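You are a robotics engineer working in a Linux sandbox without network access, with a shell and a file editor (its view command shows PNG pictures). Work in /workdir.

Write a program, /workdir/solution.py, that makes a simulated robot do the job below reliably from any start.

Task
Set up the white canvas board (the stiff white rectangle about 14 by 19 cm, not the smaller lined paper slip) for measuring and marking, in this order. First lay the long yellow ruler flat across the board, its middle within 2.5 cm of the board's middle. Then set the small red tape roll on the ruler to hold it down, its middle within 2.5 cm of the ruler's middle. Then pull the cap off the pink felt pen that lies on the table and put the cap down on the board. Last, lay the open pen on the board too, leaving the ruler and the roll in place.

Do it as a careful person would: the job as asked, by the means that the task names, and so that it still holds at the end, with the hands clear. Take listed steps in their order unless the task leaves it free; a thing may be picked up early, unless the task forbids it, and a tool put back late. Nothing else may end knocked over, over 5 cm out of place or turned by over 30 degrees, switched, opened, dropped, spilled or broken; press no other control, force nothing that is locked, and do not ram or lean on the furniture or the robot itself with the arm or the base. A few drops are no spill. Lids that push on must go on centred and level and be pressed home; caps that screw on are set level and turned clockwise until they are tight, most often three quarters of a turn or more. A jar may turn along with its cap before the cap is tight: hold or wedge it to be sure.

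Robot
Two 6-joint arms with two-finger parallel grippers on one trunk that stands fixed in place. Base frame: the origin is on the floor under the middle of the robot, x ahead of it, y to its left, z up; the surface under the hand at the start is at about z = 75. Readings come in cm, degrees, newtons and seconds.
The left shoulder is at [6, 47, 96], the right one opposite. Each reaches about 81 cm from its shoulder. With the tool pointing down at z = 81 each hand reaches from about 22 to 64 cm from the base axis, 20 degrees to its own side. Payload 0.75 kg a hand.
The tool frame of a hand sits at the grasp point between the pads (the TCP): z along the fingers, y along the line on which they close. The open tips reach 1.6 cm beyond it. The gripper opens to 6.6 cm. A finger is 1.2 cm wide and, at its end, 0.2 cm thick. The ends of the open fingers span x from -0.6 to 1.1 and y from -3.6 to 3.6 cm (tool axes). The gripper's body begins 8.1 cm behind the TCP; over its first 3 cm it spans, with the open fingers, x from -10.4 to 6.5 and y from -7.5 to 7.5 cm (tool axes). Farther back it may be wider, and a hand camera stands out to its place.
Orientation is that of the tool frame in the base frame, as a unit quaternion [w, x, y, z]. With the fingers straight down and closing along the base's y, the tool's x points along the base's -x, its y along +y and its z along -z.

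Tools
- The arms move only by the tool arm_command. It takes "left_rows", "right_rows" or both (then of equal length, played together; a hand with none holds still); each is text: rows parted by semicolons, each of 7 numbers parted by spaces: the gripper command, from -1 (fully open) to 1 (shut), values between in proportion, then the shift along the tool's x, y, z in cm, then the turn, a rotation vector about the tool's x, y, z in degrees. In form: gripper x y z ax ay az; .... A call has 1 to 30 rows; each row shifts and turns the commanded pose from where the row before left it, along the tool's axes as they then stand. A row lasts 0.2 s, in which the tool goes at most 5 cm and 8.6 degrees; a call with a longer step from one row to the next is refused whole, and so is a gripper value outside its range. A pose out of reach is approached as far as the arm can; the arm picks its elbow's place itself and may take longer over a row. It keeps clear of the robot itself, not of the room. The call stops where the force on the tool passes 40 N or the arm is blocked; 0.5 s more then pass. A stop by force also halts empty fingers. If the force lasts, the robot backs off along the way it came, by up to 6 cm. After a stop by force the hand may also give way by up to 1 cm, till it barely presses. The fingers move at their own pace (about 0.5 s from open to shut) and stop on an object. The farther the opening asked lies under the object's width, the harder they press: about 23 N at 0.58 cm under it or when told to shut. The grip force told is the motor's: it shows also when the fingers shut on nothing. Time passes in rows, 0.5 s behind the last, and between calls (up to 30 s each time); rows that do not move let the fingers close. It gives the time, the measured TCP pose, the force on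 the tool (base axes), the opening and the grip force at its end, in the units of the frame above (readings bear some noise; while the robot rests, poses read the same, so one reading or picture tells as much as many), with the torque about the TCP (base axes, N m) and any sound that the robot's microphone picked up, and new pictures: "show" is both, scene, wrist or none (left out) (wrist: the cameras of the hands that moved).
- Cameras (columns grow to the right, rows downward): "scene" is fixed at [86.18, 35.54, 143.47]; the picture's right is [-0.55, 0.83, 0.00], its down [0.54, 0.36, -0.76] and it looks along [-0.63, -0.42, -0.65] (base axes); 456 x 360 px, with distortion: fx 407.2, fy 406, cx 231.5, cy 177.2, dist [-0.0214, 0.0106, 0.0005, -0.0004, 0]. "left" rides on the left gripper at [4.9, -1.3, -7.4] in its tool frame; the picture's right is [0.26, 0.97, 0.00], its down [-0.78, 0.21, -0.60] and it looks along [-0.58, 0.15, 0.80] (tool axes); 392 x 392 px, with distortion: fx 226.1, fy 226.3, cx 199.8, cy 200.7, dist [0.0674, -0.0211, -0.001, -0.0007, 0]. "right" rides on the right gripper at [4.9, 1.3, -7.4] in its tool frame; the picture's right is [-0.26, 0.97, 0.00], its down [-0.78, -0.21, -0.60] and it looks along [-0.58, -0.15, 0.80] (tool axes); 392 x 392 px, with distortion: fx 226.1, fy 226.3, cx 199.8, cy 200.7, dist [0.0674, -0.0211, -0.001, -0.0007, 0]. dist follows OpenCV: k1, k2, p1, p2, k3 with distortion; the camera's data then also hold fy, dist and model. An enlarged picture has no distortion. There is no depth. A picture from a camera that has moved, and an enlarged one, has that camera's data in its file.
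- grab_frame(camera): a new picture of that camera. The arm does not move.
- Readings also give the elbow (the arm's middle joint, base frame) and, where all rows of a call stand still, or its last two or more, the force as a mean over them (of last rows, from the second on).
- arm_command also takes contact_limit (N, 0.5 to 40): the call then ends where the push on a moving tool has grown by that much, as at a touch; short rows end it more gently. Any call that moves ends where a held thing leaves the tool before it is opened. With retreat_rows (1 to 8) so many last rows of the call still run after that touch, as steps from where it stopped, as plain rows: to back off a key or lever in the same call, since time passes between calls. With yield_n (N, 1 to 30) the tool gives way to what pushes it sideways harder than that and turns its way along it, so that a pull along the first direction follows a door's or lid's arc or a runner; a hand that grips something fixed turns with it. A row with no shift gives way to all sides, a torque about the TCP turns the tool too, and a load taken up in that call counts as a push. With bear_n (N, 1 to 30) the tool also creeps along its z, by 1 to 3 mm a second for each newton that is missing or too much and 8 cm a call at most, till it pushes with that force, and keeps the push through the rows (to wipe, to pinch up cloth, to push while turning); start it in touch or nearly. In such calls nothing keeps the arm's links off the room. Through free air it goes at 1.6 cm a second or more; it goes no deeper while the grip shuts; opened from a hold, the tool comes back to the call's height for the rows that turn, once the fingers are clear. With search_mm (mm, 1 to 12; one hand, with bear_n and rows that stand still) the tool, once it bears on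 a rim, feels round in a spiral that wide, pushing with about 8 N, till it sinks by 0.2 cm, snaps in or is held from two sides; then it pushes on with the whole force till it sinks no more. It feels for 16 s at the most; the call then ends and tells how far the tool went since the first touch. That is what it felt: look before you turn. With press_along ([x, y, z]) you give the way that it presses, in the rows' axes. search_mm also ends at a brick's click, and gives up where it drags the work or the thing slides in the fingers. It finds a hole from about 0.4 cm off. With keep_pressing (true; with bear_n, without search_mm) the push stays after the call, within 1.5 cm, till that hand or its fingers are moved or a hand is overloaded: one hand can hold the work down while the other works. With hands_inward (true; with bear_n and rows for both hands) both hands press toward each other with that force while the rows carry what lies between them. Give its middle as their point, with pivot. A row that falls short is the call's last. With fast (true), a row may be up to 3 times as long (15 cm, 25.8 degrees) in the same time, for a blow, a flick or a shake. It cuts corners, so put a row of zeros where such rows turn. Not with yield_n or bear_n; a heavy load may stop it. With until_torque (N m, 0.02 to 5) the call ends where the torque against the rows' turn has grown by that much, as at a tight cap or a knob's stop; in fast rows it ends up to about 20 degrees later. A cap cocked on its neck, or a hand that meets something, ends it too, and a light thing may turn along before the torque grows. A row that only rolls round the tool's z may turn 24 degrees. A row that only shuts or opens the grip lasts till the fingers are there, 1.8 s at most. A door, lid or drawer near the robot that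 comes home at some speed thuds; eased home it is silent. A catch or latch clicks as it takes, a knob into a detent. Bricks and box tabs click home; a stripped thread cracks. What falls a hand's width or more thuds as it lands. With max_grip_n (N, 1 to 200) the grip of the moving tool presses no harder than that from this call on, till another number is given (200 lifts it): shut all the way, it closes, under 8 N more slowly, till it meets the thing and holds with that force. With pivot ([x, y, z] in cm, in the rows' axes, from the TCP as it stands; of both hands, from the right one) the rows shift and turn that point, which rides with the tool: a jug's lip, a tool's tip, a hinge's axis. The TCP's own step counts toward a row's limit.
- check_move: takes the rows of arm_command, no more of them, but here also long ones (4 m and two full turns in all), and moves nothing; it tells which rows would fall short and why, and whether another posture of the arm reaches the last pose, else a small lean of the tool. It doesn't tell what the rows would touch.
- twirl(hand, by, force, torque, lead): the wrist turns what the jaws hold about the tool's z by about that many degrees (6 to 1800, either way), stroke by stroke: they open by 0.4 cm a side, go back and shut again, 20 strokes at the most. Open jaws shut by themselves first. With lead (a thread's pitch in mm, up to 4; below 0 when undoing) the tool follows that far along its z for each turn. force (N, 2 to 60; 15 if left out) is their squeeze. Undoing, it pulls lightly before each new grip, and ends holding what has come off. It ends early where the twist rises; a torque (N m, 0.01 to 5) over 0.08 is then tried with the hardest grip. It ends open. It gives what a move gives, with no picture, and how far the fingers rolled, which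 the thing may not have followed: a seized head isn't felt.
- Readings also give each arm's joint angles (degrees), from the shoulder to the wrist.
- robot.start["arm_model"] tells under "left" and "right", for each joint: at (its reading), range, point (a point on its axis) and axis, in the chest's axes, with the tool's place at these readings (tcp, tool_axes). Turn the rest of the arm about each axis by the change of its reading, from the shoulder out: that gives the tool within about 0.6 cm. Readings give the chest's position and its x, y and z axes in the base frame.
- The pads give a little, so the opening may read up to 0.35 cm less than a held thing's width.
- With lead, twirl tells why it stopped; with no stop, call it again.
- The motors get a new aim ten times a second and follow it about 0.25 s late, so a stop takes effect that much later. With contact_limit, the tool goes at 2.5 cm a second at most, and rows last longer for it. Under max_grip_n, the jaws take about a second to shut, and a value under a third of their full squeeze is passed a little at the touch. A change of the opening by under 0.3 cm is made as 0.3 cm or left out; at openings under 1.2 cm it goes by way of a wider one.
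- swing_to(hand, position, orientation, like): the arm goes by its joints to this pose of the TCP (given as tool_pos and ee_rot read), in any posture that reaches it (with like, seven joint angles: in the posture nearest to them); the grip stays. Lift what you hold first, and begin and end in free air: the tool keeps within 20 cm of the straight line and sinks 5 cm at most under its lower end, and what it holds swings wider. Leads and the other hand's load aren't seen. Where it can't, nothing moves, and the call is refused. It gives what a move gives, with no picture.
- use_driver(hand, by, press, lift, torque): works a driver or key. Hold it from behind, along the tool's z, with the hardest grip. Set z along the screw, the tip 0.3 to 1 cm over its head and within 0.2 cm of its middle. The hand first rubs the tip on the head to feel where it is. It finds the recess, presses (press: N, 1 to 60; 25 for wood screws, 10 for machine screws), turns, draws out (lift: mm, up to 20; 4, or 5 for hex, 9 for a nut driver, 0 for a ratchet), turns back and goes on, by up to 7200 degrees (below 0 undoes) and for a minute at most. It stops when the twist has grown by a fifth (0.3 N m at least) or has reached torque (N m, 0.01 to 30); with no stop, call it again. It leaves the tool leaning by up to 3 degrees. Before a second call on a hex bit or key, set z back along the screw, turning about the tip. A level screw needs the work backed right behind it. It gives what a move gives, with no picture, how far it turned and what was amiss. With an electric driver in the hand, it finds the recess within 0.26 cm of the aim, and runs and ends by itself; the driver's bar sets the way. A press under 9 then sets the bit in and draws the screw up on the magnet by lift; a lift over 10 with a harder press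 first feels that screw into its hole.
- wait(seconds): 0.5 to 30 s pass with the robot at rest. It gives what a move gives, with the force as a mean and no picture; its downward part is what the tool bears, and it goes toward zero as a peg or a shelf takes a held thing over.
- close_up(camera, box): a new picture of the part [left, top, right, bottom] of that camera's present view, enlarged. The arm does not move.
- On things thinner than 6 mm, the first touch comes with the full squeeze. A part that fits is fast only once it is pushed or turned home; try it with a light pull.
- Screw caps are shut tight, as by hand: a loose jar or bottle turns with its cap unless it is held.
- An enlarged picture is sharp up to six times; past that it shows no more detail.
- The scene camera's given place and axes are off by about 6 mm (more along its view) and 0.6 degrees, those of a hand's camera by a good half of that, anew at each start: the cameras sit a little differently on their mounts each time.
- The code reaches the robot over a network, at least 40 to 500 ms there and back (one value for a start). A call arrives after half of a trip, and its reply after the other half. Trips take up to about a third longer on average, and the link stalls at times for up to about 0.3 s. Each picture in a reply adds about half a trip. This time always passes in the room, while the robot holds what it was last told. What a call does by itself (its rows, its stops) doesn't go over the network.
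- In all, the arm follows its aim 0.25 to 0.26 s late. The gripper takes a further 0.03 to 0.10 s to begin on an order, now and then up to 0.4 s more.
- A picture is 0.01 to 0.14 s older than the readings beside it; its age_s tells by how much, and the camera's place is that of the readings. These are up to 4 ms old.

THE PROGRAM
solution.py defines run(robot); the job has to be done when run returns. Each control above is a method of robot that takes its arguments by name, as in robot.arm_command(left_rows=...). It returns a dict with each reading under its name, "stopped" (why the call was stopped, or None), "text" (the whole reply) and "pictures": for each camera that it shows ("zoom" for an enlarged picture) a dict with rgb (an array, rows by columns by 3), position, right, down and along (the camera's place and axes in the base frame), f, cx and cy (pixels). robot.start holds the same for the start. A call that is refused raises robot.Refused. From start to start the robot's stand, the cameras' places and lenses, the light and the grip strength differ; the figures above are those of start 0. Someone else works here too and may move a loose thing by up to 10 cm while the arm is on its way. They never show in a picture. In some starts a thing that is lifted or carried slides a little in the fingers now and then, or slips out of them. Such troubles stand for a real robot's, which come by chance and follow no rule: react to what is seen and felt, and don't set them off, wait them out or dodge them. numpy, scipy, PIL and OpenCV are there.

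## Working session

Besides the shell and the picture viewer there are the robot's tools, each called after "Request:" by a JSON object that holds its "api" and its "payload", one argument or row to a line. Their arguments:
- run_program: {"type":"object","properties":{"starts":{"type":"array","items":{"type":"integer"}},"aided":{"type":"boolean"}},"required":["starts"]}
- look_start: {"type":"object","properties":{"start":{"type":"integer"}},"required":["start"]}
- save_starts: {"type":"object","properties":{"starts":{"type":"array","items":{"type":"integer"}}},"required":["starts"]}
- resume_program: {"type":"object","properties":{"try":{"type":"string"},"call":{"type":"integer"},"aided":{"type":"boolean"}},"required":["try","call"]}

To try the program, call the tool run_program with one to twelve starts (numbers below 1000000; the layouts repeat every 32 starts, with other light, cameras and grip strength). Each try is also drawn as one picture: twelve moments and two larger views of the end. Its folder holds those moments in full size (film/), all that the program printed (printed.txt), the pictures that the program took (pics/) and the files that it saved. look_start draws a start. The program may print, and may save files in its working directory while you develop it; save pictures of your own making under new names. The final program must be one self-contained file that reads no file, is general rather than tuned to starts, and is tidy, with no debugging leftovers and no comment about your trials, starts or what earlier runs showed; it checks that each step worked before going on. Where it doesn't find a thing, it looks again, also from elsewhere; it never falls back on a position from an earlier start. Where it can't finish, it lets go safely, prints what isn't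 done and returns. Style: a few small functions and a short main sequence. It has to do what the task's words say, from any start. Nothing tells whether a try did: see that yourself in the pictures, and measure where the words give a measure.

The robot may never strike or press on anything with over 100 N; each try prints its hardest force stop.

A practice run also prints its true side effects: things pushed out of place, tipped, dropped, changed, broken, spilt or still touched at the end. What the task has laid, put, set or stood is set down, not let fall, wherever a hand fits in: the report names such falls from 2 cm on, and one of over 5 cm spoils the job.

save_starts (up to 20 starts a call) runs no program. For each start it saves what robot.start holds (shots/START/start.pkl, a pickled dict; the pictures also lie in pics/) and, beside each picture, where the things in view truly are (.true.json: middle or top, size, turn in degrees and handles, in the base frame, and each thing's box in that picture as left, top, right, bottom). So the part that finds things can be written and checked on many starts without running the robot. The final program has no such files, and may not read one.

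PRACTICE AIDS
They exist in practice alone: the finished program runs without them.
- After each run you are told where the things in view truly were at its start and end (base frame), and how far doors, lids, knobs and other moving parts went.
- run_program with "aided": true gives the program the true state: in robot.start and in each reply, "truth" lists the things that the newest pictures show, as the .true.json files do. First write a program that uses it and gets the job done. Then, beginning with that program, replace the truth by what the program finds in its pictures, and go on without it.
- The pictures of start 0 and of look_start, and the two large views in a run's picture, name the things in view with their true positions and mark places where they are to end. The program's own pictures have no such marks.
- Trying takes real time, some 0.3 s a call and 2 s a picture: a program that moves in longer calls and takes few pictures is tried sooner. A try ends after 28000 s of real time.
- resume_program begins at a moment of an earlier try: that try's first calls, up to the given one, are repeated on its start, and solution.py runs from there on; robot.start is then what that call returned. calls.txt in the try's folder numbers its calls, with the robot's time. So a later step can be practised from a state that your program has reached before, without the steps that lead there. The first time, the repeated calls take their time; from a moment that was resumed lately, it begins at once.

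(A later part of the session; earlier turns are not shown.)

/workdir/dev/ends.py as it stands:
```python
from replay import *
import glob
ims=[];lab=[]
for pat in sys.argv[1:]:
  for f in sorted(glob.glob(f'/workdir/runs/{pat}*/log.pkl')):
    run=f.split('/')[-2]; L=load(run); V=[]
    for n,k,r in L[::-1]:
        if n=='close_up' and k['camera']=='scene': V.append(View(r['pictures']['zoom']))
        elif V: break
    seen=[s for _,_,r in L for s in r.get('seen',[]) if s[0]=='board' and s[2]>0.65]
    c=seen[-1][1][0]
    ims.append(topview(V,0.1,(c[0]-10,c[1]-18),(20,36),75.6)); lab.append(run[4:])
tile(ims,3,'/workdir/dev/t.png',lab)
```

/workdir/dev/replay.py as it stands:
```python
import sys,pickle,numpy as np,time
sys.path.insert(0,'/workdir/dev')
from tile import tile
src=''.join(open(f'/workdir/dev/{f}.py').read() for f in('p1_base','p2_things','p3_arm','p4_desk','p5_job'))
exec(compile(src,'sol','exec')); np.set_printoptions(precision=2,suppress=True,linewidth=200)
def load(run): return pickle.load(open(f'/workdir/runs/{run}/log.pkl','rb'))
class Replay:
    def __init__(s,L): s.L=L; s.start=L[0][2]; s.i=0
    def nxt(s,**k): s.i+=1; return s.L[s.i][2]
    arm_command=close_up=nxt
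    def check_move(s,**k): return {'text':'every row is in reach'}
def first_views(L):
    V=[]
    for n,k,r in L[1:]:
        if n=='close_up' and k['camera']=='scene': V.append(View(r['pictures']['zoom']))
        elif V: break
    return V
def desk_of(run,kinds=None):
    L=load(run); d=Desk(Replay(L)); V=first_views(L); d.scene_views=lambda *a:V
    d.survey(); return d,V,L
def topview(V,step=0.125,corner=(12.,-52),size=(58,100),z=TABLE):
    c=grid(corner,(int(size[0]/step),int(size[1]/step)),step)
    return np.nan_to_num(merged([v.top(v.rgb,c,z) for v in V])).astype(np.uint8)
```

Request:
{"api": "run_program", "payload": {
  "starts": [7,101,105,109,122,133],
  "aided": true
}}

```text
start 7: the program ran to its end; ended at 685 s after 471 calls; force stops 0; side effects: none; picture: runs/015_start7/film.png
truly, at the start (base frame, cm): ruler middle [29.0, -25.0, 75.1], turned 90.0 degrees; canvas board middle [35.0, 6.0, 75.2], turned 90.0 degrees; paper tape roll middle [35.0, 25.0, 75.7], turned 90.0 degrees; felt pen middle [47.3, -25.0, 75.5], turned 90.0 degrees; felt pen cap middle [53.5, -25.0, 75.5], turned 90.0 degrees; rubber roller middle [53.4, -6.6, 76.2], turned 98.0 degrees; lined note slip middle [52.5, 15.5, 75.0], its own corners [[55.7, 8.8, 75.0], [56.8, 21.5, 75.0], [49.3, 22.2, 75.0], [48.2, 9.5, 75.0]], 100% lying open; roller drum middle [52.5, 0.0, 76.6], turned to 0.6 degrees (shut 0.0, open 360.0); rubber stamp middle [51.0, 28.5, 78.9], turned 105.0 degrees; gel pen cap middle [59.2, -44.7, 88.2], turned 172.0 degrees; lamp cut-out middle [62.6, -22.6, 75.0], its own corners [[63.6, -25.3, 75.0], [63.9, -22.1, 75.0], [60.8, -21.4, 75.0], [62.1, -25.0, 75.0]], 100% lying open; ballpoint pen cap middle [60.6, -43.7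, 87.6], turned 127.0 degrees; envelope cut-out middle [63.5, -14.6, 75.0], its own corners [[64.8, -17.3, 75.0], [65.5, -12.2, 75.1], [62.2, -11.7, 75.1], [61.5, -16.9, 75.0]], 100% lying open; felt pen cap middle [58.1, -48.4, 89.4], turned -91.0 degrees; pencil middle [62.4, -43.9, 84.0], turned 80.0 degrees; gel pen middle [59.8, -45.2, 82.4], turned 172.0 degrees
truly, at the end (base frame, cm): ruler middle [35.3, 6.6, 75.5], turned 90.0 degrees; canvas board middle [35.1, 5.8, 75.2], turned 90.0 degrees; paper tape roll middle [35.1, 6.0, 76.4], turned 89.0 degrees; felt pen middle [40.0, 5.3, 75.9], turned -180.0 degrees; ink pad lid middle [52.8, 47.8, 75.2], turned to 180.0 degrees (shut 0.0, open 180.0); rubber stamp middle [51.0, 28.5, 78.9], turned 105.0 degrees
truly, parts that move: roller drum turns from 0 (shut) to 360 (open) degrees: 0.6 at the start, -24.1 to 11.1 on the way, -0.6 at the end; ink pad lid turns from 0 (shut) to 180 (open) degrees: 180 at the start, 180 to 180 on the way, 180 at the end
something is in the way beside the cap
something is in the way beside the cap
the left hand stopped in row 14 (left hand): the held thing left the tool; the commanded pose is now the measu

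start 101: the program ran to its end; ended at 512 s after 368 calls; force stops 0; side effects: none; picture: runs/015_start101/film.png
truly, at the start (base frame, cm): ruler middle [24.0, -25.0, 75.1], turned 90.0 degrees; canvas board middle [30.0, 6.0, 75.2], turned 90.0 degrees; paper tape roll middle [30.0, 25.0, 75.7], turned 90.0 degrees; felt pen middle [42.3, -25.0, 75.5], turned 90.0 degrees; lined note slip middle [47.5, 15.5, 75.0], its own corners [[50.7, 8.8, 75.0], [51.8, 21.5, 75.0], [44.3, 22.2, 75.0], [43.2, 9.5, 75.0]], 100% lying open; rubber stamp middle [46.0, 28.5, 78.9], turned 105.0 degrees; felt pen cap middle [48.5, -25.0, 75.5], turned 90.0 degrees; roller drum middle [47.5, 0.0, 76.6], turned to 0.6 degrees (shut 0.0, open 360.0); paper burnisher middle [56.5, 10.0, 75.3], turned 102.0 degrees; rubber roller middle [48.4, -6.6, 76.2], turned 98.0 degrees; lamp cut-out middle [57.6, -22.6, 75.0], its own corners [[58.6, -25.3, 75.0], [58.9, -22.1, 75.0], [55.8, -21.4, 75.0], [57.1, -25.0, 75.0]], 100% lying open; plywood tag middle [55.5, 30.0, 75.1], turned 98.0 degrees; whiteboard marker cap middle [57.0, -49.1, 87.1], turned 28.0 degrees; envelope cut-out middle [58.5, -14.6, 75.0], its own corners [[59.8, -17.3, 75.0], [60.5, -12.2, 75.1], [57.2, -11.7, 75.1], [56.5, -16.9, 75.0]], 100% lying open; plywood tag middle [49.0, 37.5, 75.1], turned 170.0 degrees; camera cut-out middle [58.4, -3.5, 75.0], its own corners [[59.2, -5.7, 75.0], [60.1, -2.0, 75.1], [57.9, -1.4, 75.1], [57.0, -5.1, 75.0]], 100% lying open
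truly, at the end (base frame, cm): ruler middle [29.9, 4.6, 75.5], turned 90.0 degrees; canvas board middle [30.0, 6.1, 75.2], turned 90.0 degrees; paper tape roll middle [30.6, 4.1, 76.4], turned 90.0 degrees; felt pen middle [34.9, 5.3, 75.9], turned 179.0 degrees; felt pen cap middle [53.1, -48.4, 89.4], turned -91.0 degrees; gel pen cap middle [54.2, -44.7, 88.2], turned 172.0 degrees; felt pen cap middle [54.2, -50.1, 88.6], turned -41.0 degrees; ballpoint pen cap middle [55.6, -43.7, 87.6], turned 127.0 degrees; permanent marker cap middle [57.0, -47.4, 87.7], turned 90.0 degrees; whiteboard marker cap middle [57.0, -49.1, 87.1], turned 28.0 degrees; paint marker cap middle [58.6, -48.5, 86.4], turned 124.0 degrees; felt pen middle [54.0, -48.1, 83.0], turned -91.0 degrees; highlighter cap middle [58.6, -46.5, 84.8], turned -121.0 degrees; pencil middle [57.4, -43.9, 84.0], turned 80.0 degrees; felt pen middle [54.9, -49.5, 82.6], turned -41.0 degrees; ballpoint pen middle [55.9, -44.4, 82.1], turned 127.0 degrees
truly, parts that move: roller drum turns from 0 (shut) to 360 (open) degrees: 0.6 at the start, 0.6 to 0.6 on the way, 0.6 at the end; binder clip jaw turns from 0 (shut) to 35 (open) degrees: -0 at the start, -0 to -0 on the way, -0 at the end; binder clip jaw turns from 0 (shut) to 35 (open) degrees: -0 at the start, -0 to -0 on the way, -0 at the end; ink pad lid turns from 0 (shut) to 180 (open) degrees: 180 at the start, 180 to 180 on the way, 180 at the end; binder clip jaw turns from 0 (shut) to 35 (open) degrees: -0 at the start, -0 to -0 on the way, -0 at the end; box lid turns from 0 (shut) to 188 (open) degrees: 188 at the start, 188 to 188 on the way, 188 at the end
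the right hand can't get down to the ruler this way
the right hand can't get down to the ruler this way
the ruler is not where it was

start 105: the program ran to its end; ended at 316 s after 230 calls; force stops 0; side effects: none; picture: runs/015_start105/film.png
truly, at the start (base frame, cm): ruler middle [34.0, -25.0, 75.1], turned 90.0 degrees; canvas board middle [40.0, 6.0, 75.2], turned 90.0 degrees; paper tape roll middle [40.0, 25.0, 75.7], turned 90.0 degrees; felt pen middle [52.3, -25.0, 75.5], turned 90.0 degrees; gel pen cap middle [64.2, -44.7, 88.2], turned 172.0 degrees; ballpoint pen cap middle [65.6, -43.7, 87.6], turned 127.0 degrees; felt pen cap middle [58.5, -25.0, 75.5], turned 90.0 degrees; permanent marker cap middle [67.0, -47.4, 87.7], turned 90.0 degrees; roller drum middle [57.5, 0.0, 76.6], turned to 0.6 degrees (shut 0.0, open 360.0); gel pen middle [64.8, -45.2, 82.4], turned 172.0 degrees; pencil middle [67.4, -43.9, 84.0], turned 80.0 degrees; lined note slip middle [57.5, 15.5, 75.0], its own corners [[60.7, 8.8, 75.0], [61.8, 21.5, 75.0], [54.3, 22.2, 75.0], [53.2, 9.5, 75.0]], 100% lying open; whiteboard marker cap middle [67.0, -49.1, 87.1], turned 28.0 degrees; ballpoint pen middle [65.9, -44.4, 82.1], turned 127.0 degrees; felt pen middle [64.0, -48.1, 83.0], turned -91.0 degrees; highlighter cap middle [68.6, -46.5, 84.8], turned -121.0 degrees
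truly, at the end (base frame, cm): ruler middle [41.1, 6.0, 75.5], turned 89.0 degrees; canvas board middle [40.0, 6.0, 75.2], turned 90.0 degrees; paper tape roll middle [41.3, 6.0, 76.4], turned 90.0 degrees; felt pen middle [45.3, 5.1, 75.9], turned -180.0 degrees; felt pen cap middle [63.1, -48.4, 89.4], turned -91.0 degrees; felt pen cap middle [64.2, -50.1, 88.6], turned -41.0 degrees; gel pen cap middle [64.2, -44.7, 88.2], turned 172.0 degrees; ballpoint pen cap middle [65.6, -43.7, 87.6], turned 127.0 degrees; permanent marker cap middle [67.0, -47.4, 87.7], turned 90.0 degrees; whiteboard marker cap middle [67.0, -49.1, 87.1], turned 28.0 degrees
truly, parts that move: roller drum turns from 0 (shut) to 360 (open) degrees: 0.6 at the start, 0.6 to 0.6 on the way, 0.6 at the end

start 109: the program ran to its end; ended at 418 s after 229 calls; force stops 0; side effects: none; picture: runs/015_start109/film.png
truly, at the start (base frame, cm): ruler middle [29.0, -25.0, 75.1], turned 90.0 degrees; canvas board middle [35.0, 6.0, 75.2], turned 90.0 degrees; paper tape roll middle [35.0, 25.0, 75.7], turned 90.0 degrees; felt pen middle [47.3, -25.0, 75.5], turned 90.0 degrees; felt pen cap middle [53.5, -25.0, 75.5], turned 90.0 degrees; gel pen cap middle [59.2, -44.7, 88.2], turned 172.0 degrees; ballpoint pen cap middle [60.6, -43.7, 87.6], turned 127.0 degrees; felt pen cap middle [58.1, -48.4, 89.4], turned -91.0 degrees; lined note slip middle [52.5, 15.5, 75.0], its own corners [[55.7, 8.8, 75.0], [56.8, 21.5, 75.0], [49.3, 22.2, 75.0], [48.2, 9.5, 75.0]], 100% lying open; felt pen cap middle [59.2, -50.1, 88.6], turned -41.0 degrees; rubber stamp middle [51.0, 28.5, 78.9], turned 105.0 degrees; permanent marker cap middle [62.0, -47.4, 87.7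], turned 90.0 degrees; roller drum middle [52.5, 0.0, 76.6], turned to 0.6 degrees (shut 0.0, open 360.0); rubber roller middle [53.4, -6.6, 76.2], turned 98.0 degrees; pencil middle [62.4, -43.9, 84.0], turned 80.0 degrees; gel pen middle [59.8, -45.2, 82.4], turned 172.0 degrees
truly, at the end (base frame, cm): ruler middle [35.3, 6.5, 75.5], turned 91.0 degrees; canvas board middle [34.8, 6.1, 75.2], turned 89.0 degrees; paper tape roll middle [35.5, 6.4, 76.4], turned 87.0 degrees; felt pen middle [40.0, 5.7, 75.9], turned -180.0 degrees; felt pen cap middle [58.1, -48.4, 89.4], turned -91.0 degrees; felt pen cap middle [59.2, -50.1, 88.6], turned -41.0 degrees; gel pen cap middle [59.2, -44.7, 88.2], turned 172.0 degrees; ballpoint pen cap middle [60.6, -43.7, 87.6], turned 127.0 degrees; permanent marker cap middle [62.0, -47.4, 87.7], turned 90.0 degrees; whiteboard marker cap middle [62.0, -49.1, 87.1], turned 28.0 degrees; paint marker cap middle [63.6, -48.5, 86.4], turned 124.0 degrees; felt pen middle [59.0, -48.1, 83.0], turned -91.0 degrees; highlighter cap middle [63.6, -46.5, 84.8], turned -121.0 degrees; felt pen middle [59.9, -49.5, 82.6], turned -41.0 degrees; pencil middle [62.4, -43.9, 84.0], turned 80.0 degrees
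truly, parts that move: roller drum turns from 0 (shut) to 360 (open) degrees: 0.6 at the start, 0.6 to 0.6 on the way, 0.6 at the end; ink pad lid turns from 0 (shut) to 180 (open) degrees: 180 at the start, 180 to 180 on the way, 180 at the end

start 122: the program ran to its end; ended at 748 s after 502 calls; force stops 1, the hardest at 40 N; side effects: none; picture: runs/015_start122/film.png
truly, at the start (base frame, cm): ruler middle [24.0, -25.0, 75.1], turned 90.0 degrees; canvas board middle [30.0, 6.0, 75.2], turned 90.0 degrees; paper tape roll middle [30.0, 25.0, 75.7], turned 90.0 degrees; felt pen middle [42.3, -25.0, 75.5], turned 90.0 degrees; roller drum middle [47.5, 0.0, 76.6], turned to 0.6 degrees (shut 0.0, open 360.0); felt pen cap middle [48.5, -25.0, 75.5], turned 90.0 degrees; lined note slip middle [47.5, 15.5, 75.0], its own corners [[50.7, 8.8, 75.0], [51.8, 21.5, 75.0], [44.3, 22.2, 75.0], [43.2, 9.5, 75.0]], 100% lying open; ballpoint pen cap middle [55.6, -43.7, 87.6], turned 127.0 degrees; rubber roller middle [48.4, -6.6, 76.2], turned 98.0 degrees; paper burnisher middle [56.5, 10.0, 75.3], turned 102.0 degrees; felt pen cap middle [54.2, -50.1, 88.6], turned -41.0 degrees; lamp cut-out middle [57.6, -22.6, 75.0], its own corners [[58.6, -25.3, 75.0], [58.9, -22.1, 75.0], [55.8, -21.4, 75.0], [57.1, -25.0, 75.0]], 100% lying open; pencil middle [57.4, -43.9, 84.0], turned 80.0 degrees; rubber stamp middle [46.0, 28.5, 78.9], turned 105.0 degrees; ballpoint pen middle [55.9, -44.4, 82.1], turned 127.0 degrees; highlighter cap middle [58.6, -46.5, 84.8], turned -121.0 degrees
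truly, at the end (base frame, cm): ruler middle [30.4, 6.0, 75.5], turned 89.0 degrees; canvas board middle [29.9, 5.8, 75.2], turned 90.0 degrees; paper tape roll middle [30.5, 5.9, 76.4], turned 57.0 degrees; felt pen middle [34.8, 6.0, 75.9], turned 179.0 degrees; felt pen cap middle [53.1, -48.4, 89.4], turned -91.0 degrees; felt pen cap middle [54.2, -50.1, 88.6], turned -41.0 degrees; gel pen cap middle [54.2, -44.7, 88.2], turned 172.0 degrees; ballpoint pen cap middle [55.6, -43.7, 87.6], turned 127.0 degrees; permanent marker cap middle [57.0, -47.4, 87.7], turned 90.0 degrees; whiteboard marker cap middle [57.0, -49.1, 87.1], turned 28.0 degrees; paint marker cap middle [58.6, -48.5, 86.4], turned 124.0 degrees; felt pen middle [54.0, -48.1, 83.0], turned -91.0 degrees; highlighter cap middle [58.6, -46.5, 84.8], turned -121.0 degrees; pencil middle [57.4, -43.9, 84.0], turned 80.0 degrees; felt pen middle [54.9, -49.5, 82.6], turned -41.0 degrees; gel pen middle [54.8, -45.2, 82.4], turned 172.0 degrees
truly, parts that move: roller drum turns from 0 (shut) to 360 (open) degrees: 0.6 at the start, -51.6 to 0.6 on the way, -51 at the end; ink pad lid turns from 0 (shut) to 180 (open) degrees: 180 at the start, 180 to 180 on the way, 180 at the end; binder clip jaw turns from 0 (shut) to 35 (open) degrees: -0 at the start, -0 to -0 on the way, -0 at the end; box lid turns from 0 (shut) to 188 (open) degrees: 188 at the start, 188 to 188 on the way, 188 at the end
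the right hand stopped in row 3 (right hand): the force on the tool passed its limit at 40 N (the readings are
the roll is not where it was
something is in the way beside the cap
something is in the way beside the cap
something is in the way beside the cap
the board is not where it was

start 133: the program ran to its end; ended at 389 s after 276 calls; force stops 0; side effects: none; picture: runs/015_start133/film.png
truly, at the start (base frame, cm): ruler middle [24.0, -25.0, 75.1], turned 90.0 degrees; canvas board middle [30.0, 6.0, 75.2], turned 90.0 degrees; paper tape roll middle [30.0, 25.0, 75.7], turned 90.0 degrees; felt pen middle [42.3, -25.0, 75.5], turned 90.0 degrees; roller drum middle [47.5, 0.0, 76.6], turned to 0.6 degrees (shut 0.0, open 360.0); lined note slip middle [47.5, 15.5, 75.0], its own corners [[50.7, 8.8, 75.0], [51.8, 21.5, 75.0], [44.3, 22.2, 75.0], [43.2, 9.5, 75.0]], 100% lying open; gel pen cap middle [54.2, -44.7, 88.2], turned 172.0 degrees; paper burnisher middle [56.5, 10.0, 75.3], turned 102.0 degrees; ballpoint pen cap middle [55.6, -43.7, 87.6], turned 127.0 degrees; rubber roller middle [48.4, -6.6, 76.2], turned 98.0 degrees; felt pen cap middle [53.1, -48.4, 89.4], turned -91.0 degrees; rubber stamp middle [46.0, 28.5, 78.9], turned 105.0 degrees; felt pen cap middle [48.5, -25.0, 75.5], turned 90.0 degrees; permanent marker cap middle [57.0, -47.4, 87.7], turned 90.0 degrees; camera cut-out middle [58.4, -3.5, 75.0], its own corners [[59.2, -5.7, 75.0], [60.1, -2.0, 75.1], [57.9, -1.4, 75.1], [57.0, -5.1, 75.0]], 100% lying open; pencil middle [57.4, -43.9, 84.0], turned 80.0 degrees
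truly, at the end (base frame, cm): ruler middle [29.8, 5.4, 75.5], turned 91.0 degrees; canvas board middle [30.1, 6.0, 75.2], turned 90.0 degrees; paper tape roll middle [30.0, 5.4, 76.4], turned 90.0 degrees; felt pen middle [34.8, 5.6, 75.9], turned 179.0 degrees; felt pen cap middle [53.1, -48.4, 89.4], turned -91.0 degrees; felt pen cap middle [54.2, -50.1, 88.6], turned -41.0 degrees; gel pen cap middle [54.2, -44.7, 88.2], turned 172.0 degrees; ballpoint pen cap middle [55.6, -43.7, 87.6], turned 127.0 degrees; permanent marker cap middle [57.0, -47.4, 87.7], turned 90.0 degrees; whiteboard marker cap middle [57.0, -49.1, 87.1], turned 28.0 degrees; paint marker cap middle [58.6, -48.5, 86.4], turned 124.0 degrees; felt pen middle [54.0, -48.1, 83.0], turned -91.0 degrees; highlighter cap middle [58.6, -46.5, 84.8], turned -121.0 degrees; pencil middle [57.4, -43.9, 84.0], turned 80.0 degrees; gel pen middle [54.8, -45.2, 82.4], turned 172.0 degrees; felt pen middle [54.9, -49.5, 82.6], turned -41.0 degrees
truly, parts that move: roller drum turns from 0 (shut) to 360 (open) degrees: 0.6 at the start, -18.6 to 0.6 on the way, -18.6 at the end; ink pad lid turns from 0 (shut) to 180 (open) degrees: 180 at the start, 180 to 180 on the way, 180 at the end; box lid turns from 0 (shut) to 188 (open) degrees: 188 at the start, 188 to 188 on the way, 188 at the end
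the ruler is not where it was
```

```bash
cd /workdir/runs && for s in 7 101 105 109 122 133; do echo "== $s"; grep -E "STEP|PRINT|SEEK|TAKE|cpu|check_move" 015_start$s/out.txt | cut -c1-330 | sed 's/canvas board/B/;s/paper tape roll/roll/;s/felt pen cap/cap/;s/felt pen/pen/' ; done | cut -c1-260
```

```text
== 7
#14 STEP lay the ruler across the board t 11 | ruler[29.0, -25.0, 75.1]y90t0 B[35.0, 6.0, 75.2]y90t0 roll[35.0, 25.0, 75.7]y90t0 pen[47.3, -25.0, 75.5]y90t90
TAKE ruler right [4.5, 180.0, 10.0]
#58 STEP set the roll on the ruler t 78 | ruler[35.2, 6.8, 75.5]y90t0 B[35.0, 6.0, 75.2]y90t0 roll[35.0, 25.0, 75.7]y90t0 pen[47.3, -25.0, 75.5]y90t90
TAKE roll left [0.0, 300.0, 0.0]
#102 STEP pull the cap off t 136 | ruler[35.2, 6.8, 75.5]y90t0 B[35.0, 6.0, 75.2]y90t0 roll[35.0, 6.2, 76.4]y89t0 pen[47.3, -25.0, 75.5]y90t90
TAKE pen right [-1.5, 0.0, 10.0]
#149 STEP pull the cap off t 203 | ruler[35.2, 6.8, 75.5]y90t0 B[35.0, 6.0, 75.2]y90t0 roll[35.0, 6.2, 76.4]y89t0 pen[48.4, -8.7, 75.5]y-165t90
TAKE pen right [-4.8, 0.0, 35.0]
TAKE cap left [0.2, 180.0, 35.0]
PRINT something is in the way beside the cap
#210 STEP pull the cap off t 296 | ruler[35.2, 6.8, 75.5]y90t0 B[35.0, 6.0, 75.2]y90t0 roll[35.0, 6.2, 76.4]y89t0 pen[48.8, -8.4, 75.5]y-167t90
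TAKE pen right [-4.8, 0.0, 35.0]
TAKE cap left [0.2, 180.0, 35.0]
PRINT something is in the way beside the cap
#272 STEP pull the cap off t 390 | ruler[35.2, 6.8, 75.5]y90t0 B[35.0, 6.0, 75.2]y90t0 roll[35.0, 6.2, 76.4]y89t0 pen[49.4, -8.1, 75.5]y-168t90
TAKE pen right [-3.0, 0.0, 30.0]
#318 STEP pull the cap off t 451 | ruler[35.2, 6.8, 75.5]y90t0 B[35.0, 6.0, 75.2]y90t0 roll[35.0, 6.2, 76.4]y89t0 pen[48.1, -8.8, 75.5]y-166t90
TAKE pen right [-4.8, 0.0, 35.0]
TAKE cap left [0.2, 180.0, 35.0]
PRINT the left hand stopped in row 14 (left hand): the held thing left the tool; the commanded pose is now the measured one
#381 STEP put the cap on the board t 553 | ruler[35.2, 6.8, 75.5]y90t0 B[35.0, 6.0, 75.2]y90t0 roll[35.0, 6.2, 76.4]y89t0 pen[48.1, -8.8, 75.5]y-173t90
TAKE cap left [0.0, 180.0, 10.0]
#426 STEP lay the pen on the board t 615 | ruler[35.3, 6.6, 75.5]y90t0 B[35.1, 5.8, 75.2]y90t0 roll[35.1, 6.0, 76.4]y89t0 pen[48.1, -8.8, 75.5]y-173t90
TAKE pen right [-1.5, 0.0, 30.0]
#471 STEP ALL DONE t 680 | ruler[35.3, 6.6, 75.5]y90t0 B[35.1, 5.8, 75.2]y90t0 roll[35.1, 6.0, 76.4]y89t0 pen[40.0, 5.3, 75.9]y-180t90
cpu 84
== 101
#12 STEP lay the ruler across the board t 10 | ruler[24.0, -25.0, 75.1]y90t0 B[30.0, 6.0, 75.2]y90t0 roll[30.0, 25.0, 75.7]y90t0 pen[42.3, -25.0, 75.5]y90t90
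TAKE ruler right [-1.5, 0.0, 0.0]
   check_move: right hand would fall short: row 2 (row 2: the arm would meet the robot's body; short by 0.5 cm and 0.0 degrees; no clear posture reaches the last pose from here; it does with the tool turned by [-10.
PRINT the right hand can't get down to the ruler this way
#31 STEP lay the ruler across the board t 40 | ruler[24.0, -25.0, 75.1]y90t0 B[30.0, 6.0, 75.2]y90t0 roll[30.0, 25.0, 75.7]y90t0 pen[42.3, -25.0, 75.5]y90t90
   check_move: right hand would fall short: row 6 (row 6: the arm would meet the robot's body; short by 2.1 cm and 0.0 degrees; no clear posture reaches the last pose from here; it does with the tool turned by [-10.
   check_move: right hand would fall short: row 6 (row 6: the arm would meet the robot's body; short by 2.1 cm and 0.0 degrees; no clear posture reaches the last pose from here; it does with the tool turned by [-10.
   check_move: right hand would fall short: row 6 (row 6: the arm would meet the robot's body; short by 1.8 cm and 0.0 degrees; no clear posture reaches the last pose from here; it does with the tool turned by [-15.
   check_move: right hand would fall short: row 6 (row 6: the arm would meet the robot's body; short by 2.1 cm and 0.0 degrees; no clear posture reaches the last pose from here; it does with the tool turned by [-10.
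   check_move: right hand would fall short: row 6 (row 6: the arm would meet the robot's body; short by 1.7 cm and 0.0 degrees; no clear posture reaches the last pose from here; it does with the tool turned by [-15.
   check_move: right hand would fall short: row 6 (row 6: the arm would meet the robot's body; short by 1.9 cm and 0.0 degrees; no clear posture reaches the last pose from here; it does with the tool turned by [-10.
   check_move: right hand would fall short: row 6 (row 6: the arm would meet the robot's body; short by 1.7 cm and 0.0 degrees; another posture of the arm reaches the last pose)
   check_move: right hand would fall short: row 6 (row 6: the arm would meet the robot's body; short by 1.8 cm and 0.0 degrees; another posture of the arm reaches the last pose)
   check_move: right hand would fall short: row 6 (row 6: the arm would meet the robot's body; short by 2.1 cm and 0.0 degrees; no clear posture reaches the last pose from here; it does with the tool turned by [-10.
   check_move: right hand would fall short: row 6 (row 6: the arm would meet the robot's body; short by 1.8 cm and 0.0 degrees; no clear posture reaches the last pose from here; it does with the tool turned by [-15.
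   check_move: right hand would fall short: row 6 (row 6: the arm would meet the robot's body; short by 1.7 cm and 0.0 degrees; another posture of the arm reaches the last pose)
   check_move: right hand would fall short: row 6 (row 6: the arm would meet the robot's body; short by 1.8 cm and 0.0 degrees; another posture of the arm reaches the last pose)
TAKE ruler right [1.5, 180.0, 0.0]
   check_move: right hand would fall short: row 2 (row 2: the arm would meet the robot's body; short by 1.3 cm and 0.0 degrees; no clear posture reaches the last pose from here; it does with the tool turned by [0.0,
PRINT the right hand can't get down to the ruler this way
#62 STEP lay the ruler across the board t 69 | ruler[24.0, -25.0, 75.1]y90t0 B[30.0, 6.0, 75.2]y90t0 roll[30.0, 25.0, 75.7]y90t0 pen[42.3, -25.0, 75.5]y90t90
   check_move: right hand would fall short: row 6 (row 6: the arm would meet the robot's body; short by 2.1 cm and 0.0 degrees; no clear posture reaches the last pose from here; it does with the tool turned by [-10.
   check_move: right hand would fall short: row 6 (row 6: the arm would meet the robot's body; short by 2.1 cm and 0.0 degrees; no clear posture reaches the last pose from here; it does with the tool turned by [-10.
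   check_move: right hand would fall short: row 6 (row 6: the arm would meet the robot's body; short by 2.0 cm and 0.0 degrees; no clear posture reaches the last pose from here; it does with the tool turned by [-15.
   check_move: right hand would fall short: row 6 (row 6: the arm would meet the robot's body; short by 2.1 cm and 0.0 degrees; no clear posture reaches the last pose from here; it does with the tool turned by [-10.
   check_move: right hand would fall short: row 6 (row 6: the arm would meet the robot's body; short by 2.1 cm and 0.0 degrees; no clear posture reaches the last pose from here; it does with the tool turned by [-15.
   check_move: right hand would fall short: row 6 (row 6: the arm would meet the robot's body; short by 2.2 cm and 0.0 degrees; no clear posture reaches the last pose from here; it does with the tool turned by [-10.
   check_move: right hand would fall short: row 6 (row 6: the arm would meet the robot's body; short by 2.0 cm and 0.0 degrees; no clear posture reaches the last pose from here; it does with the tool turned by [-15.
   check_move: right hand would fall short: row 6 (row 6: the arm would meet the robot's body; short by 2.0 cm and 0.0 degrees; no clear posture reaches the last pose from here; it does with the tool turned by [-15.
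   check_move: right hand would fall short: row 6 (row 6: the arm would meet the robot's body; short by 2.1 cm and 0.0 degrees; no clear posture reaches the last pose from here; it does with the tool turned by [-10.
   check_move: right hand would fall short: row 6 (row 6: the arm would meet the robot's body; short by 2.1 cm and 0.0 degrees; no clear posture reaches the last pose from here; it does with the tool turned by [-10.
   check_move: right hand would fall short: row 6 (row 6: the arm would meet the robot's body; short by 1.6 cm and 0.0 degrees; no clear posture reaches the last pose from here; it does with the tool turned by [-15.
   check_move: right hand would fall short: row 6 (row 6: the arm would meet the robot's body; short by 1.3 cm and 0.0 degrees; no clear posture reaches the last pose from here; it does with the tool turned by [-15.
   check_move: right hand would fall short: row 6 (row 6: the arm would meet the robot's body; short by 2.7 cm and 0.0 degrees; no clear posture reaches the last pose from here; it does with the tool turned by [0.0,
   check_move: right hand would fall short: row 6 (row 6: the arm would meet the robot's body; short by 2.2 cm and 0.0 degrees; no clear posture reaches the last pose from here; it does with the tool turned by [-10.
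   check_move: right hand would fall short: row 6 (row 6: the arm would meet the robot's body; short by 2.7 cm and 0.0 degrees; no clear posture reaches the last pose from here; it does with the tool turned by [0.0,
   check_move: right hand would fall short: row 7 (row 7: the arm would meet the robot's body; short by 0.9 cm and 0.0 degrees; no clear posture reaches the last pose from here; it does with the tool turned by [-15.
   check_move: right hand would fall short: row 7 (row 7: the arm would meet the robot's body; short by 0.9 cm and 0.0 degrees; no clear posture reaches the last pose from here; it does with the tool turned by [-15.
   check_move: right hand would fall short: row 7 (row 7: the arm would meet the robot's body; short by 1.5 cm and 0.0 degrees; no clear posture reaches the last pose from here; it does with the tool turned by [-15.
   check_move: right hand would fall short: row 6 (row 6: the arm would meet the robot's body; short by 2.7 cm and 0.0 degrees; no clear posture reaches the last pose from here; it does with the tool turned by [0.0,
   check_move: right hand would fall short: row 7 (row 7: the arm would meet the robot's body; short by 0.5 cm and 0.0 degrees; no clear posture reaches the last pose from here; it does with the tool turned by [-15.
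TAKE ruler right [0.0, 270.0, -20.0]
PRINT the ruler is not where it was
#106 STEP lay the ruler across the board t 107 | ruler[18.6, -25.6, 75.1]y89t0 B[30.0, 6.0, 75.2]y90t0 roll[30.0, 25.0, 75.7]y90t0 pen[42.3, -25.0, 75.5]y90t90
   check_move: right hand would fall short: row 5, 6 (row 5: the arm would meet the robot's body; short by 2.6 cm and 0.0 degrees; no clear posture reaches the last pose from here)
   check_move: right hand would fall short: row 5, 6 (row 5: the arm would meet the robot's body; short by 2.7 cm and 0.0 degrees; no clear posture reaches the last pose from here)
   check_move: right hand would fall short: row 5, 6 (row 5: the arm would meet the robot's body; short by 2.6 cm and 0.0 degrees; no clear posture reaches the last pose from here)
   check_move: right hand would fall short: row 5, 6 (row 5: the arm would meet the robot's body; short by 2.7 cm and 0.0 degrees; no clear posture reaches the last pose from here)
   check_move: right hand would fall short: row 5, 6 (row 5: the arm would meet the robot's body; short by 2.6 cm and 0.0 degrees; no clear posture reaches the last pose from here)
   check_move: right hand would fall short: row 5, 6 (row 5: the arm would meet the robot's body; short by 2.6 cm and 0.0 degrees; no clear posture reaches the last pose from here)
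   check_move: right hand would fall short: row 5, 6 (row 5: the arm would meet the robot's body; short by 2.7 cm and 0.0 degrees; no clear posture reaches the last pose from here)
   check_move: right hand would fall short: row 5, 6 (row 5: the arm would meet the robot's body; short by 2.6 cm and 0.0 degrees; no clear posture reaches the last pose from here)
   check_move: right hand would fall short: row 6, 7 (row 6: the arm would meet the robot's body; short by 2.5 cm and 0.0 degrees; no clear posture reaches the last pose from here)
   check_move: right hand would fall short: row 6, 7 (row 6: the arm would meet the robot's body; short by 2.6 cm and 0.0 degrees; no clear posture reaches the last pose from here)
   check_move: right hand would fall short: row 6, 7 (row 6: the arm would meet the robot's body; short by 2.6 cm and 0.0 degrees; no clear posture reaches the last pose from here)
   check_move: right hand would fall short: row 5, 6 (row 5: the arm would meet the robot's body; short by 2.7 cm and 0.0 degrees; no clear posture reaches the last pose from here)
   check_move: right hand would fall short: row 6, 7 (row 6: the arm would meet the robot's body; short by 2.7 cm and 0.0 degrees; no clear posture reaches the last pose from here)
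   check_move: right hand would fall short: row 6, 7 (row 6: the arm would meet the robot's body; short by 2.7 cm and 0.0 degrees; no clear posture reaches the last pose from here)
   check_move: right hand would fall short: row 5, 6 (row 5: the arm would meet the robot's body; short by 2.6 cm and 0.0 degrees; no clear posture reaches the last pose from here)
   check_move: right hand would fall short: row 6, 7 (row 6: the arm would meet the robot's body; short by 2.6 cm and 0.0 degrees; no clear posture reaches the last pose from here)
   check_move: right hand would fall short: row 6, 7 (row 6: the arm would meet the robot's body; short by 2.7 cm and 0.0 degrees; no clear posture reaches the last pose from here)
   check_move: right hand would fall short: row 5, 6 (row 5: the arm would meet the robot's body; short by 2.6 cm and 0.0 degrees; no clear posture reaches the last pose from here)
   check_move: right hand would fall short: row 5, 6 (row 5: the arm would meet the robot's body; short by 2.7 cm and 0.0 degrees; no clear posture reaches the last pose from here)
   check_move: right hand would fall short: row 5, 6 (row 5: the arm would meet the robot's body; short by 2.7 cm and 0.0 degrees; no clear posture reaches the last pose from here)
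TAKE ruler right [0.0, 270.0, -20.0]
#159 STEP lay the ruler across the board t 165 | ruler[29.2, -25.3, 75.1]y91t0 B[30.0, 6.0, 75.2]y90t0 roll[30.0, 25.0, 75.7]y90t0 pen[42.3, -25.0, 75.5]y90t90
TAKE ruler right [-3.0, 0.0, 0.0]
#201 STEP set the roll on the ruler t 231 | ruler[29.9, 4.6, 75.5]y90t0 B[30.0, 6.0, 75.2]y90t0 roll[30.0, 25.0, 75.7]y90t0 pen[42.3, -25.0, 75.5]y90t90
TAKE roll left [0.0, 300.0, 0.0]
#243 STEP pull the cap off t 295 | ruler[29.9, 4.6, 75.5]y90t0 B[30.0, 6.0, 75.2]y90t0 roll[30.6, 4.0, 76.4]y90t0 pen[42.3, -25.0, 75.5]y90t90
TAKE pen right [0.0, 0.0, 0.0]
#286 STEP pull the cap off t 362 | ruler[29.9, 4.6, 75.5]y90t0 B[30.0, 6.0, 75.2]y90t0 roll[30.6, 4.0, 76.4]y90t0 pen[43.2, -12.8, 75.5]y-164t90
TAKE pen right [-4.8, 0.0, 35.0]
TAKE cap left [0.2, 180.0, 35.0]
#368 STEP ALL DONE t 505 | ruler[29.9, 4.6, 75.5]y90t0 B[30.0, 6.1, 75.2]y90t0 roll[30.6, 4.1, 76.4]y90t0 pen[34.9, 5.3, 75.9]y179t90
cpu 65
== 105
#13 STEP lay the ruler across the board t 10 | ruler[34.0, -25.0, 75.1]y90t0 B[40.0, 6.0, 75.2]y90t0 roll[40.0, 25.0, 75.7]y90t0 pen[52.3, -25.0, 75.5]y90t90
TAKE ruler right [-6.0, 0.0, 10.0]
#59 STEP set the roll on the ruler t 76 | ruler[41.1, 6.0, 75.5]y89t0 B[40.0, 6.0, 75.2]y90t0 roll[40.0, 25.0, 75.7]y90t0 pen[52.3, -25.0, 75.5]y90t90
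TAKE roll left [0.0, 320.0, 10.0]
#104 STEP pull the cap off t 132 | ruler[41.1, 6.0, 75.5]y89t0 B[40.0, 6.0, 75.2]y90t0 roll[41.3, 6.0, 76.4]y90t0 pen[52.3, -25.0, 75.5]y90t90
TAKE pen right [0.0, 0.0, 0.0]
#149 STEP pull the cap off t 191 | ruler[41.1, 6.0, 75.5]y89t0 B[40.0, 6.0, 75.2]y90t0 roll[41.3, 6.0, 76.4]y90t0 pen[36.0, -20.3, 75.5]y-180t90
TAKE pen right [-4.8, 0.0, 35.0]
TAKE cap left [0.2, 180.0, 35.0]
#230 STEP ALL DONE t 312 | ruler[41.1, 6.0, 75.5]y89t0 B[40.0, 6.0, 75.2]y90t0 roll[41.3, 6.0, 76.4]y90t0 pen[45.3, 5.1, 75.9]y-180t90
cpu 42
== 109
#13 STEP lay the ruler across the board t 10 | ruler[29.0, -25.0, 75.1]y90t0 B[35.0, 6.0, 75.2]y90t0 roll[35.0, 25.0, 75.7]y90t0 pen[47.3, -25.0, 75.5]y90t90
TAKE ruler right [-4.5, 0.0, 10.0]
#57 STEP set the roll on the ruler t 93 | ruler[35.4, 6.4, 75.5]y91t0 B[35.0, 6.0, 75.2]y90t0 roll[35.0, 25.0, 75.7]y90t0 pen[47.3, -25.0, 75.5]y90t90
TAKE roll left [0.0, 300.0, 0.0]
#101 STEP pull the cap off t 168 | ruler[35.4, 6.4, 75.5]y91t0 B[35.0, 6.0, 75.2]y90t0 roll[35.6, 6.2, 76.4]y87t0 pen[47.3, -25.0, 75.5]y90t90
TAKE pen right [0.0, 0.0, 0.0]
#145 STEP pull the cap off t 245 | ruler[35.4, 6.4, 75.5]y91t0 B[35.0, 6.0, 75.2]y90t0 roll[35.6, 6.2, 76.4]y87t0 pen[30.5, -22.0, 75.5]y-180t90
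TAKE pen right [-4.8, 0.0, 35.0]
TAKE cap left [0.2, 180.0, 35.0]
#229 STEP ALL DONE t 407 | ruler[35.3, 6.5, 75.5]y91t0 B[34.8, 6.1, 75.2]y89t0 roll[35.5, 6.4, 76.4]y87t0 pen[40.0, 5.7, 75.9]y-180t90
cpu 43
== 122
#12 STEP lay the ruler across the board t 11 | ruler[24.0, -25.0, 75.1]y90t0 B[30.0, 6.0, 75.2]y90t0 roll[30.0, 25.0, 75.7]y90t0 pen[42.3, -25.0, 75.5]y90t90
TAKE ruler right [4.5, 180.0, 0.0]
PRINT the right hand stopped in row 3 (right hand): the force on the tool passed its limit at 40 N (the readings are from after the stop); the commanded pose is now the measured one
#44 STEP lay the ruler across the board t 59 | ruler[23.3, -25.0, 75.1]y91t0 B[30.0, 6.0, 75.2]y90t0 roll[30.0, 25.0, 75.7]y90t0 pen[42.3, -25.0, 75.5]y90t90
   check_move: right hand would fall short: row 6 (row 6: the arm would meet the robot's body; short by 4.4 cm and 0.0 degrees; no clear posture reaches the last pose from here; it does with the tool turned by [-11.
   check_move: right hand would fall short: row 6 (row 6: the arm would meet the robot's body; short by 4.4 cm and 0.0 degrees; no clear posture reaches the last pose from here; it does with the tool turned by [-11.
   check_move: right hand would fall short: row 7 (row 7: the arm would meet the robot's body; short by 4.9 cm and 0.0 degrees; no clear posture reaches the last pose from here; it does with the tool turned by [-11.
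   check_move: right hand would fall short: row 7 (row 7: the arm would meet the robot's body; short by 4.9 cm and 0.0 degrees; no clear posture reaches the last pose from here; it does with the tool turned by [-11.
   check_move: right hand would fall short: row 6 (row 6: the arm would meet the robot's body; short by 4.4 cm and 0.0 degrees; no clear posture reaches the last pose from here; it does with the tool turned by [-11.
   check_move: right hand would fall short: row 7 (row 7: the arm would meet the robot's body; short by 4.9 cm and 0.0 degrees; no clear posture reaches the last pose from here; it does with the tool turned by [-11.
   check_move: right hand would fall short: row 7 (row 7: the arm would meet the robot's body; short by 5.0 cm and 0.0 degrees; no clear posture reaches the last pose from here; it does with the tool turned by [-11.
   check_move: right hand would fall short: row 7 (row 7: the arm would meet the robot's body; short by 5.3 cm and 0.0 degrees; no clear posture reaches the last pose from here; it does with the tool turned by [-11.
   check_move: right hand would fall short: row 6 (row 6: the arm would meet the robot's body; short by 2.4 cm and 0.0 degrees; no clear posture reaches the last pose from here; it does with the tool turned by [0.0,
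   check_move: right hand would fall short: row 6 (row 6: the arm would meet the robot's body; short by 2.3 cm and 0.0 degrees; no clear posture reaches the last pose from here; it does with the tool turned by [0.0,
   check_move: right hand would fall short: row 7 (row 7: the arm would meet the robot's body; short by 5.2 cm and 0.0 degrees; no clear posture reaches the last pose from here; it does with the tool turned by [-11.
   check_move: right hand would fall short: row 7 (row 7: the arm would meet the robot's body; short by 2.5 cm and 0.0 degrees; no clear posture reaches the last pose from here; it does with the tool turned by [0.0,
   check_move: right hand would fall short: row 7 (row 7: the arm would meet the robot's body; short by 5.3 cm and 0.0 degrees; no clear posture reaches the last pose from here; it does with the tool turned by [0.0,
   check_move: right hand would fall short: row 6 (row 6: the arm would meet the robot's body; short by 4.4 cm and 0.0 degrees; no clear posture reaches the last pose from here; it does with the tool turned by [-11.
   check_move: right hand would fall short: row 6 (row 6: the arm would meet the robot's body; short by 2.5 cm and 0.0 degrees; no clear posture reaches the last pose from here; it does with the tool turned by [0.0,
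   check_move: right hand would fall short: row 7 (row 7: the arm would meet the robot's body; short by 5.0 cm and 0.0 degrees; no clear posture reaches the last pose from here; it does with the tool turned by [-11.
   check_move: right hand would fall short: row 6 (row 6: the arm would meet the robot's body; short by 1.8 cm and 0.0 degrees; no clear posture reaches the last pose from here; it does with the tool turned by [0.0,
   check_move: right hand would fall short: row 7 (row 7: the arm would meet the robot's body; short by 2.6 cm and 0.0 degrees; no clear posture reaches the last pose from here; it does with the tool turned by [0.0,
   check_move: right hand would fall short: row 6 (row 6: the arm would meet the robot's body; short by 1.7 cm and 0.0 degrees; no clear posture reaches the last pose from here; it does with the tool turned by [0.0,
   check_move: right hand would fall short: row 7 (row 7: the arm would meet the robot's body; short by 2.3 cm and 0.0 degrees; no clear posture reaches the last pose from here; it does with the tool turned by [0.0,
TAKE ruler right [0.0, 90.0, -20.0]
#96 STEP lay the ruler across the board t 107 | ruler[29.2, -22.1, 75.1]y91t0 B[30.0, 6.0, 75.2]y90t0 roll[30.0, 25.0, 75.7]y90t0 pen[42.3, -25.0, 75.5]y90t90
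TAKE ruler right [1.5, 180.0, 10.0]
#141 STEP set the roll on the ruler t 173 | ruler[30.3, 6.2, 75.5]y89t0 B[30.0, 6.0, 75.2]y90t0 roll[30.0, 25.0, 75.7]y90t0 pen[42.3, -25.0, 75.5]y90t90
TAKE roll left [0.0, 300.0, 0.0]
PRINT the roll is not where it was
SEEK roll
#170 STEP set the roll on the ruler t 219 | ruler[30.3, 6.2, 75.5]y89t0 B[30.0, 6.0, 75.2]y90t0 roll[32.3, 32.1, 75.7]y90t0 pen[42.3, -25.0, 75.5]y90t90
TAKE roll left [0.0, 340.0, 0.0]
#214 STEP pull the cap off t 273 | ruler[30.3, 6.2, 75.5]y89t0 B[30.0, 6.0, 75.2]y90t0 roll[30.4, 6.1, 76.4]y57t0 pen[42.3, -25.0, 75.5]y90t90
TAKE pen right [0.0, 0.0, 0.0]
#258 STEP pull the cap off t 337 | ruler[30.3, 6.2, 75.5]y89t0 B[30.0, 6.0, 75.2]y90t0 roll[30.4, 6.1, 76.4]y57t0 pen[43.9, -11.1, 75.5]y-166t90
TAKE pen right [-4.8, 0.0, 35.0]
TAKE cap left [0.2, 180.0, 35.0]
PRINT something is in the way beside the cap
#313 STEP pull the cap off t 428 | ruler[30.3, 6.2, 75.5]y89t0 B[30.0, 6.0, 75.2]y90t0 roll[30.4, 6.1, 76.4]y57t0 pen[44.1, -11.1, 75.5]y-166t90
TAKE pen right [-4.8, 0.0, 35.0]
TAKE cap left [0.2, 180.0, 35.0]
PRINT something is in the way beside the cap
#367 STEP pull the cap off t 518 | ruler[30.3, 6.2, 75.5]y89t0 B[30.0, 6.0, 75.2]y90t0 roll[30.4, 6.1, 76.4]y57t0 pen[44.0, -10.9, 75.5]y-165t90
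TAKE pen right [-4.8, 0.0, 35.0]
TAKE cap left [0.2, 180.0, 35.0]
PRINT something is in the way beside the cap
#421 STEP pull the cap off t 608 | ruler[30.3, 6.2, 75.5]y89t0 B[30.0, 6.0, 75.2]y90t0 roll[30.4, 6.1, 76.4]y57t0 pen[43.8, -10.8, 75.5]y-166t90
TAKE pen right [-4.8, 0.0, 35.0]
TAKE cap left [0.2, 180.0, 35.0]
PRINT the board is not where it was
#502 STEP ALL DONE t 742 | ruler[30.4, 6.0, 75.5]y89t0 B[29.9, 5.8, 75.2]y90t0 roll[30.5, 5.9, 76.4]y57t0 pen[34.8, 6.0, 75.9]y179t90
cpu 86
== 133
SEEK roll
#16 STEP lay the ruler across the board t 32 | ruler[24.0, -25.0, 75.1]y90t0 B[30.0, 6.0, 75.2]y90t0 roll[30.0, 25.0, 75.7]y90t0 pen[42.3, -25.0, 75.5]y90t90
   check_move: right hand would fall short: row 6 (row 6: the arm would meet the robot's body; short by 3.0 cm and 0.0 degrees; no clear posture reaches the last pose from here; it does with the tool turned by [-11.
   check_move: right hand would fall short: row 6 (row 6: the arm would meet the robot's body; short by 2.9 cm and 0.0 degrees; no clear posture reaches the last pose from here; it does with the tool turned by [-11.
   check_move: right hand would fall short: row 6 (row 6: the arm would meet the robot's body; short by 3.0 cm and 0.0 degrees; no clear posture reaches the last pose from here; it does with the tool turned by [-11.
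   check_move: right hand would fall short: row 6 (row 6: the arm would meet the robot's body; short by 2.9 cm and 0.0 degrees; no clear posture reaches the last pose from here; it does with the tool turned by [-11.
   check_move: right hand would fall short: row 7 (row 7: the arm would meet the robot's body; short by 3.4 cm and 0.0 degrees; no clear posture reaches the last pose from here; it does with the tool turned by [-11.
   check_move: right hand would fall short: row 7 (row 7: the arm would meet the robot's body; short by 3.1 cm and 0.0 degrees; no clear posture reaches the last pose from here; it does with the tool turned by [-11.
   check_move: right hand would fall short: row 7 (row 7: the arm would meet the robot's body; short by 3.4 cm and 0.0 degrees; no clear posture reaches the last pose from here; it does with the tool turned by [-11.
   check_move: right hand would fall short: row 7 (row 7: the arm would meet the robot's body; short by 3.4 cm and 0.0 degrees; no clear posture reaches the last pose from here; it does with the tool turned by [-11.
   check_move: right hand would fall short: row 7 (row 7: the arm would meet the robot's body; short by 3.4 cm and 0.0 degrees; no clear posture reaches the last pose from here; it does with the tool turned by [-11.
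   check_move: right hand would fall short: row 7 (row 7: the arm would meet the robot's body; short by 3.4 cm and 0.0 degrees; no clear posture reaches the last pose from here; it does with the tool turned by [-11.
   check_move: right hand would fall short: row 6 (row 6: the arm would meet the robot's body; short by 2.9 cm and 0.0 degrees; no clear posture reaches the last pose from here; it does with the tool turned by [0.0,
   check_move: right hand would fall short: row 7 (row 7: the arm would meet the robot's body; short by 3.1 cm and 0.0 degrees; no clear posture reaches the last pose from here; it does with the tool turned by [-11.
   check_move: right hand would fall short: row 6 (row 6: the arm would meet the robot's body; short by 2.9 cm and 0.0 degrees; no clear posture reaches the last pose from here; it does with the tool turned by [0.0,
   check_move: right hand would fall short: row 6 (row 6: the arm would meet the robot's body; short by 2.9 cm and 0.0 degrees; no clear posture reaches the last pose from here; it does with the tool turned by [0.0,
   check_move: right hand would fall short: row 7 (row 7: the arm would meet the robot's body; short by 4.1 cm and 0.0 degrees; no clear posture reaches the last pose from here; it does with the tool turned by [-11.
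   check_move: right hand would fall short: row 7 (row 7: the arm would meet the robot's body; short by 4.2 cm and 0.0 degrees; no clear posture reaches the last pose from here; it does with the tool turned by [-11.
   check_move: right hand would fall short: row 7 (row 7: the arm would meet the robot's body; short by 4.1 cm and 0.0 degrees; no clear posture reaches the last pose from here; it does with the tool turned by [-11.
   check_move: right hand would fall short: row 7 (row 7: the arm would meet the robot's body; short by 4.2 cm and 0.0 degrees; no clear posture reaches the last pose from here; it does with the tool turned by [-11.
   check_move: right hand would fall short: row 7 (row 7: the arm would meet the robot's body; short by 3.4 cm and 0.0 degrees; no clear posture reaches the last pose from here; it does with the tool turned by [0.0,
   check_move: right hand would fall short: row 7 (row 7: the arm would meet the robot's body; short by 4.2 cm and 0.0 degrees; no clear posture reaches the last pose from here; it does with the tool turned by [-11.
TAKE ruler right [0.0, 90.0, -20.0]
PRINT the ruler is not where it was
#60 STEP lay the ruler across the board t 60 | ruler[31.0, -22.9, 75.1]y90t0 B[30.0, 6.0, 75.2]y90t0 roll[30.0, 25.0, 75.7]y90t0 pen[42.3, -25.0, 75.5]y90t90
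TAKE ruler right [1.5, 180.0, 10.0]
#102 STEP set the roll on the ruler t 121 | ruler[29.8, 5.4, 75.5]y91t0 B[30.1, 6.0, 75.2]y90t0 roll[30.0, 25.0, 75.7]y90t0 pen[42.3, -25.0, 75.5]y90t90
TAKE roll left [0.0, 300.0, 0.0]
#145 STEP pull the cap off t 179 | ruler[29.8, 5.4, 75.5]y91t0 B[30.1, 6.0, 75.2]y90t0 roll[30.0, 5.4, 76.4]y90t0 pen[42.3, -25.0, 75.5]y90t90
TAKE pen right [0.0, 0.0, 0.0]
#191 STEP pull the cap off t 244 | ruler[29.8, 5.4, 75.5]y91t0 B[30.1, 6.0, 75.2]y90t0 roll[30.0, 5.4, 76.4]y90t0 pen[44.3, -11.9, 75.5]y-165t90
TAKE pen right [-4.8, 0.0, 35.0]
TAKE cap left [0.2, 180.0, 35.0]
   check_move: left hand would fall short: row 5 (row 5: the arm would meet the robot's body; short by 1.7 cm and 0.0 degrees; no clear posture reaches the last pose from here; it does with the tool turned by [1.0, 
#276 STEP ALL DONE t 384 | ruler[29.8, 5.4, 75.5]y91t0 B[30.1, 6.0, 75.2]y90t0 roll[30.0, 5.4, 76.4]y90t0 pen[34.8, 5.6, 75.9]y179t90
cpu 50
```

```bash
cd /workdir/dev && python3 ends.py 015
```

```text
(no output)
```

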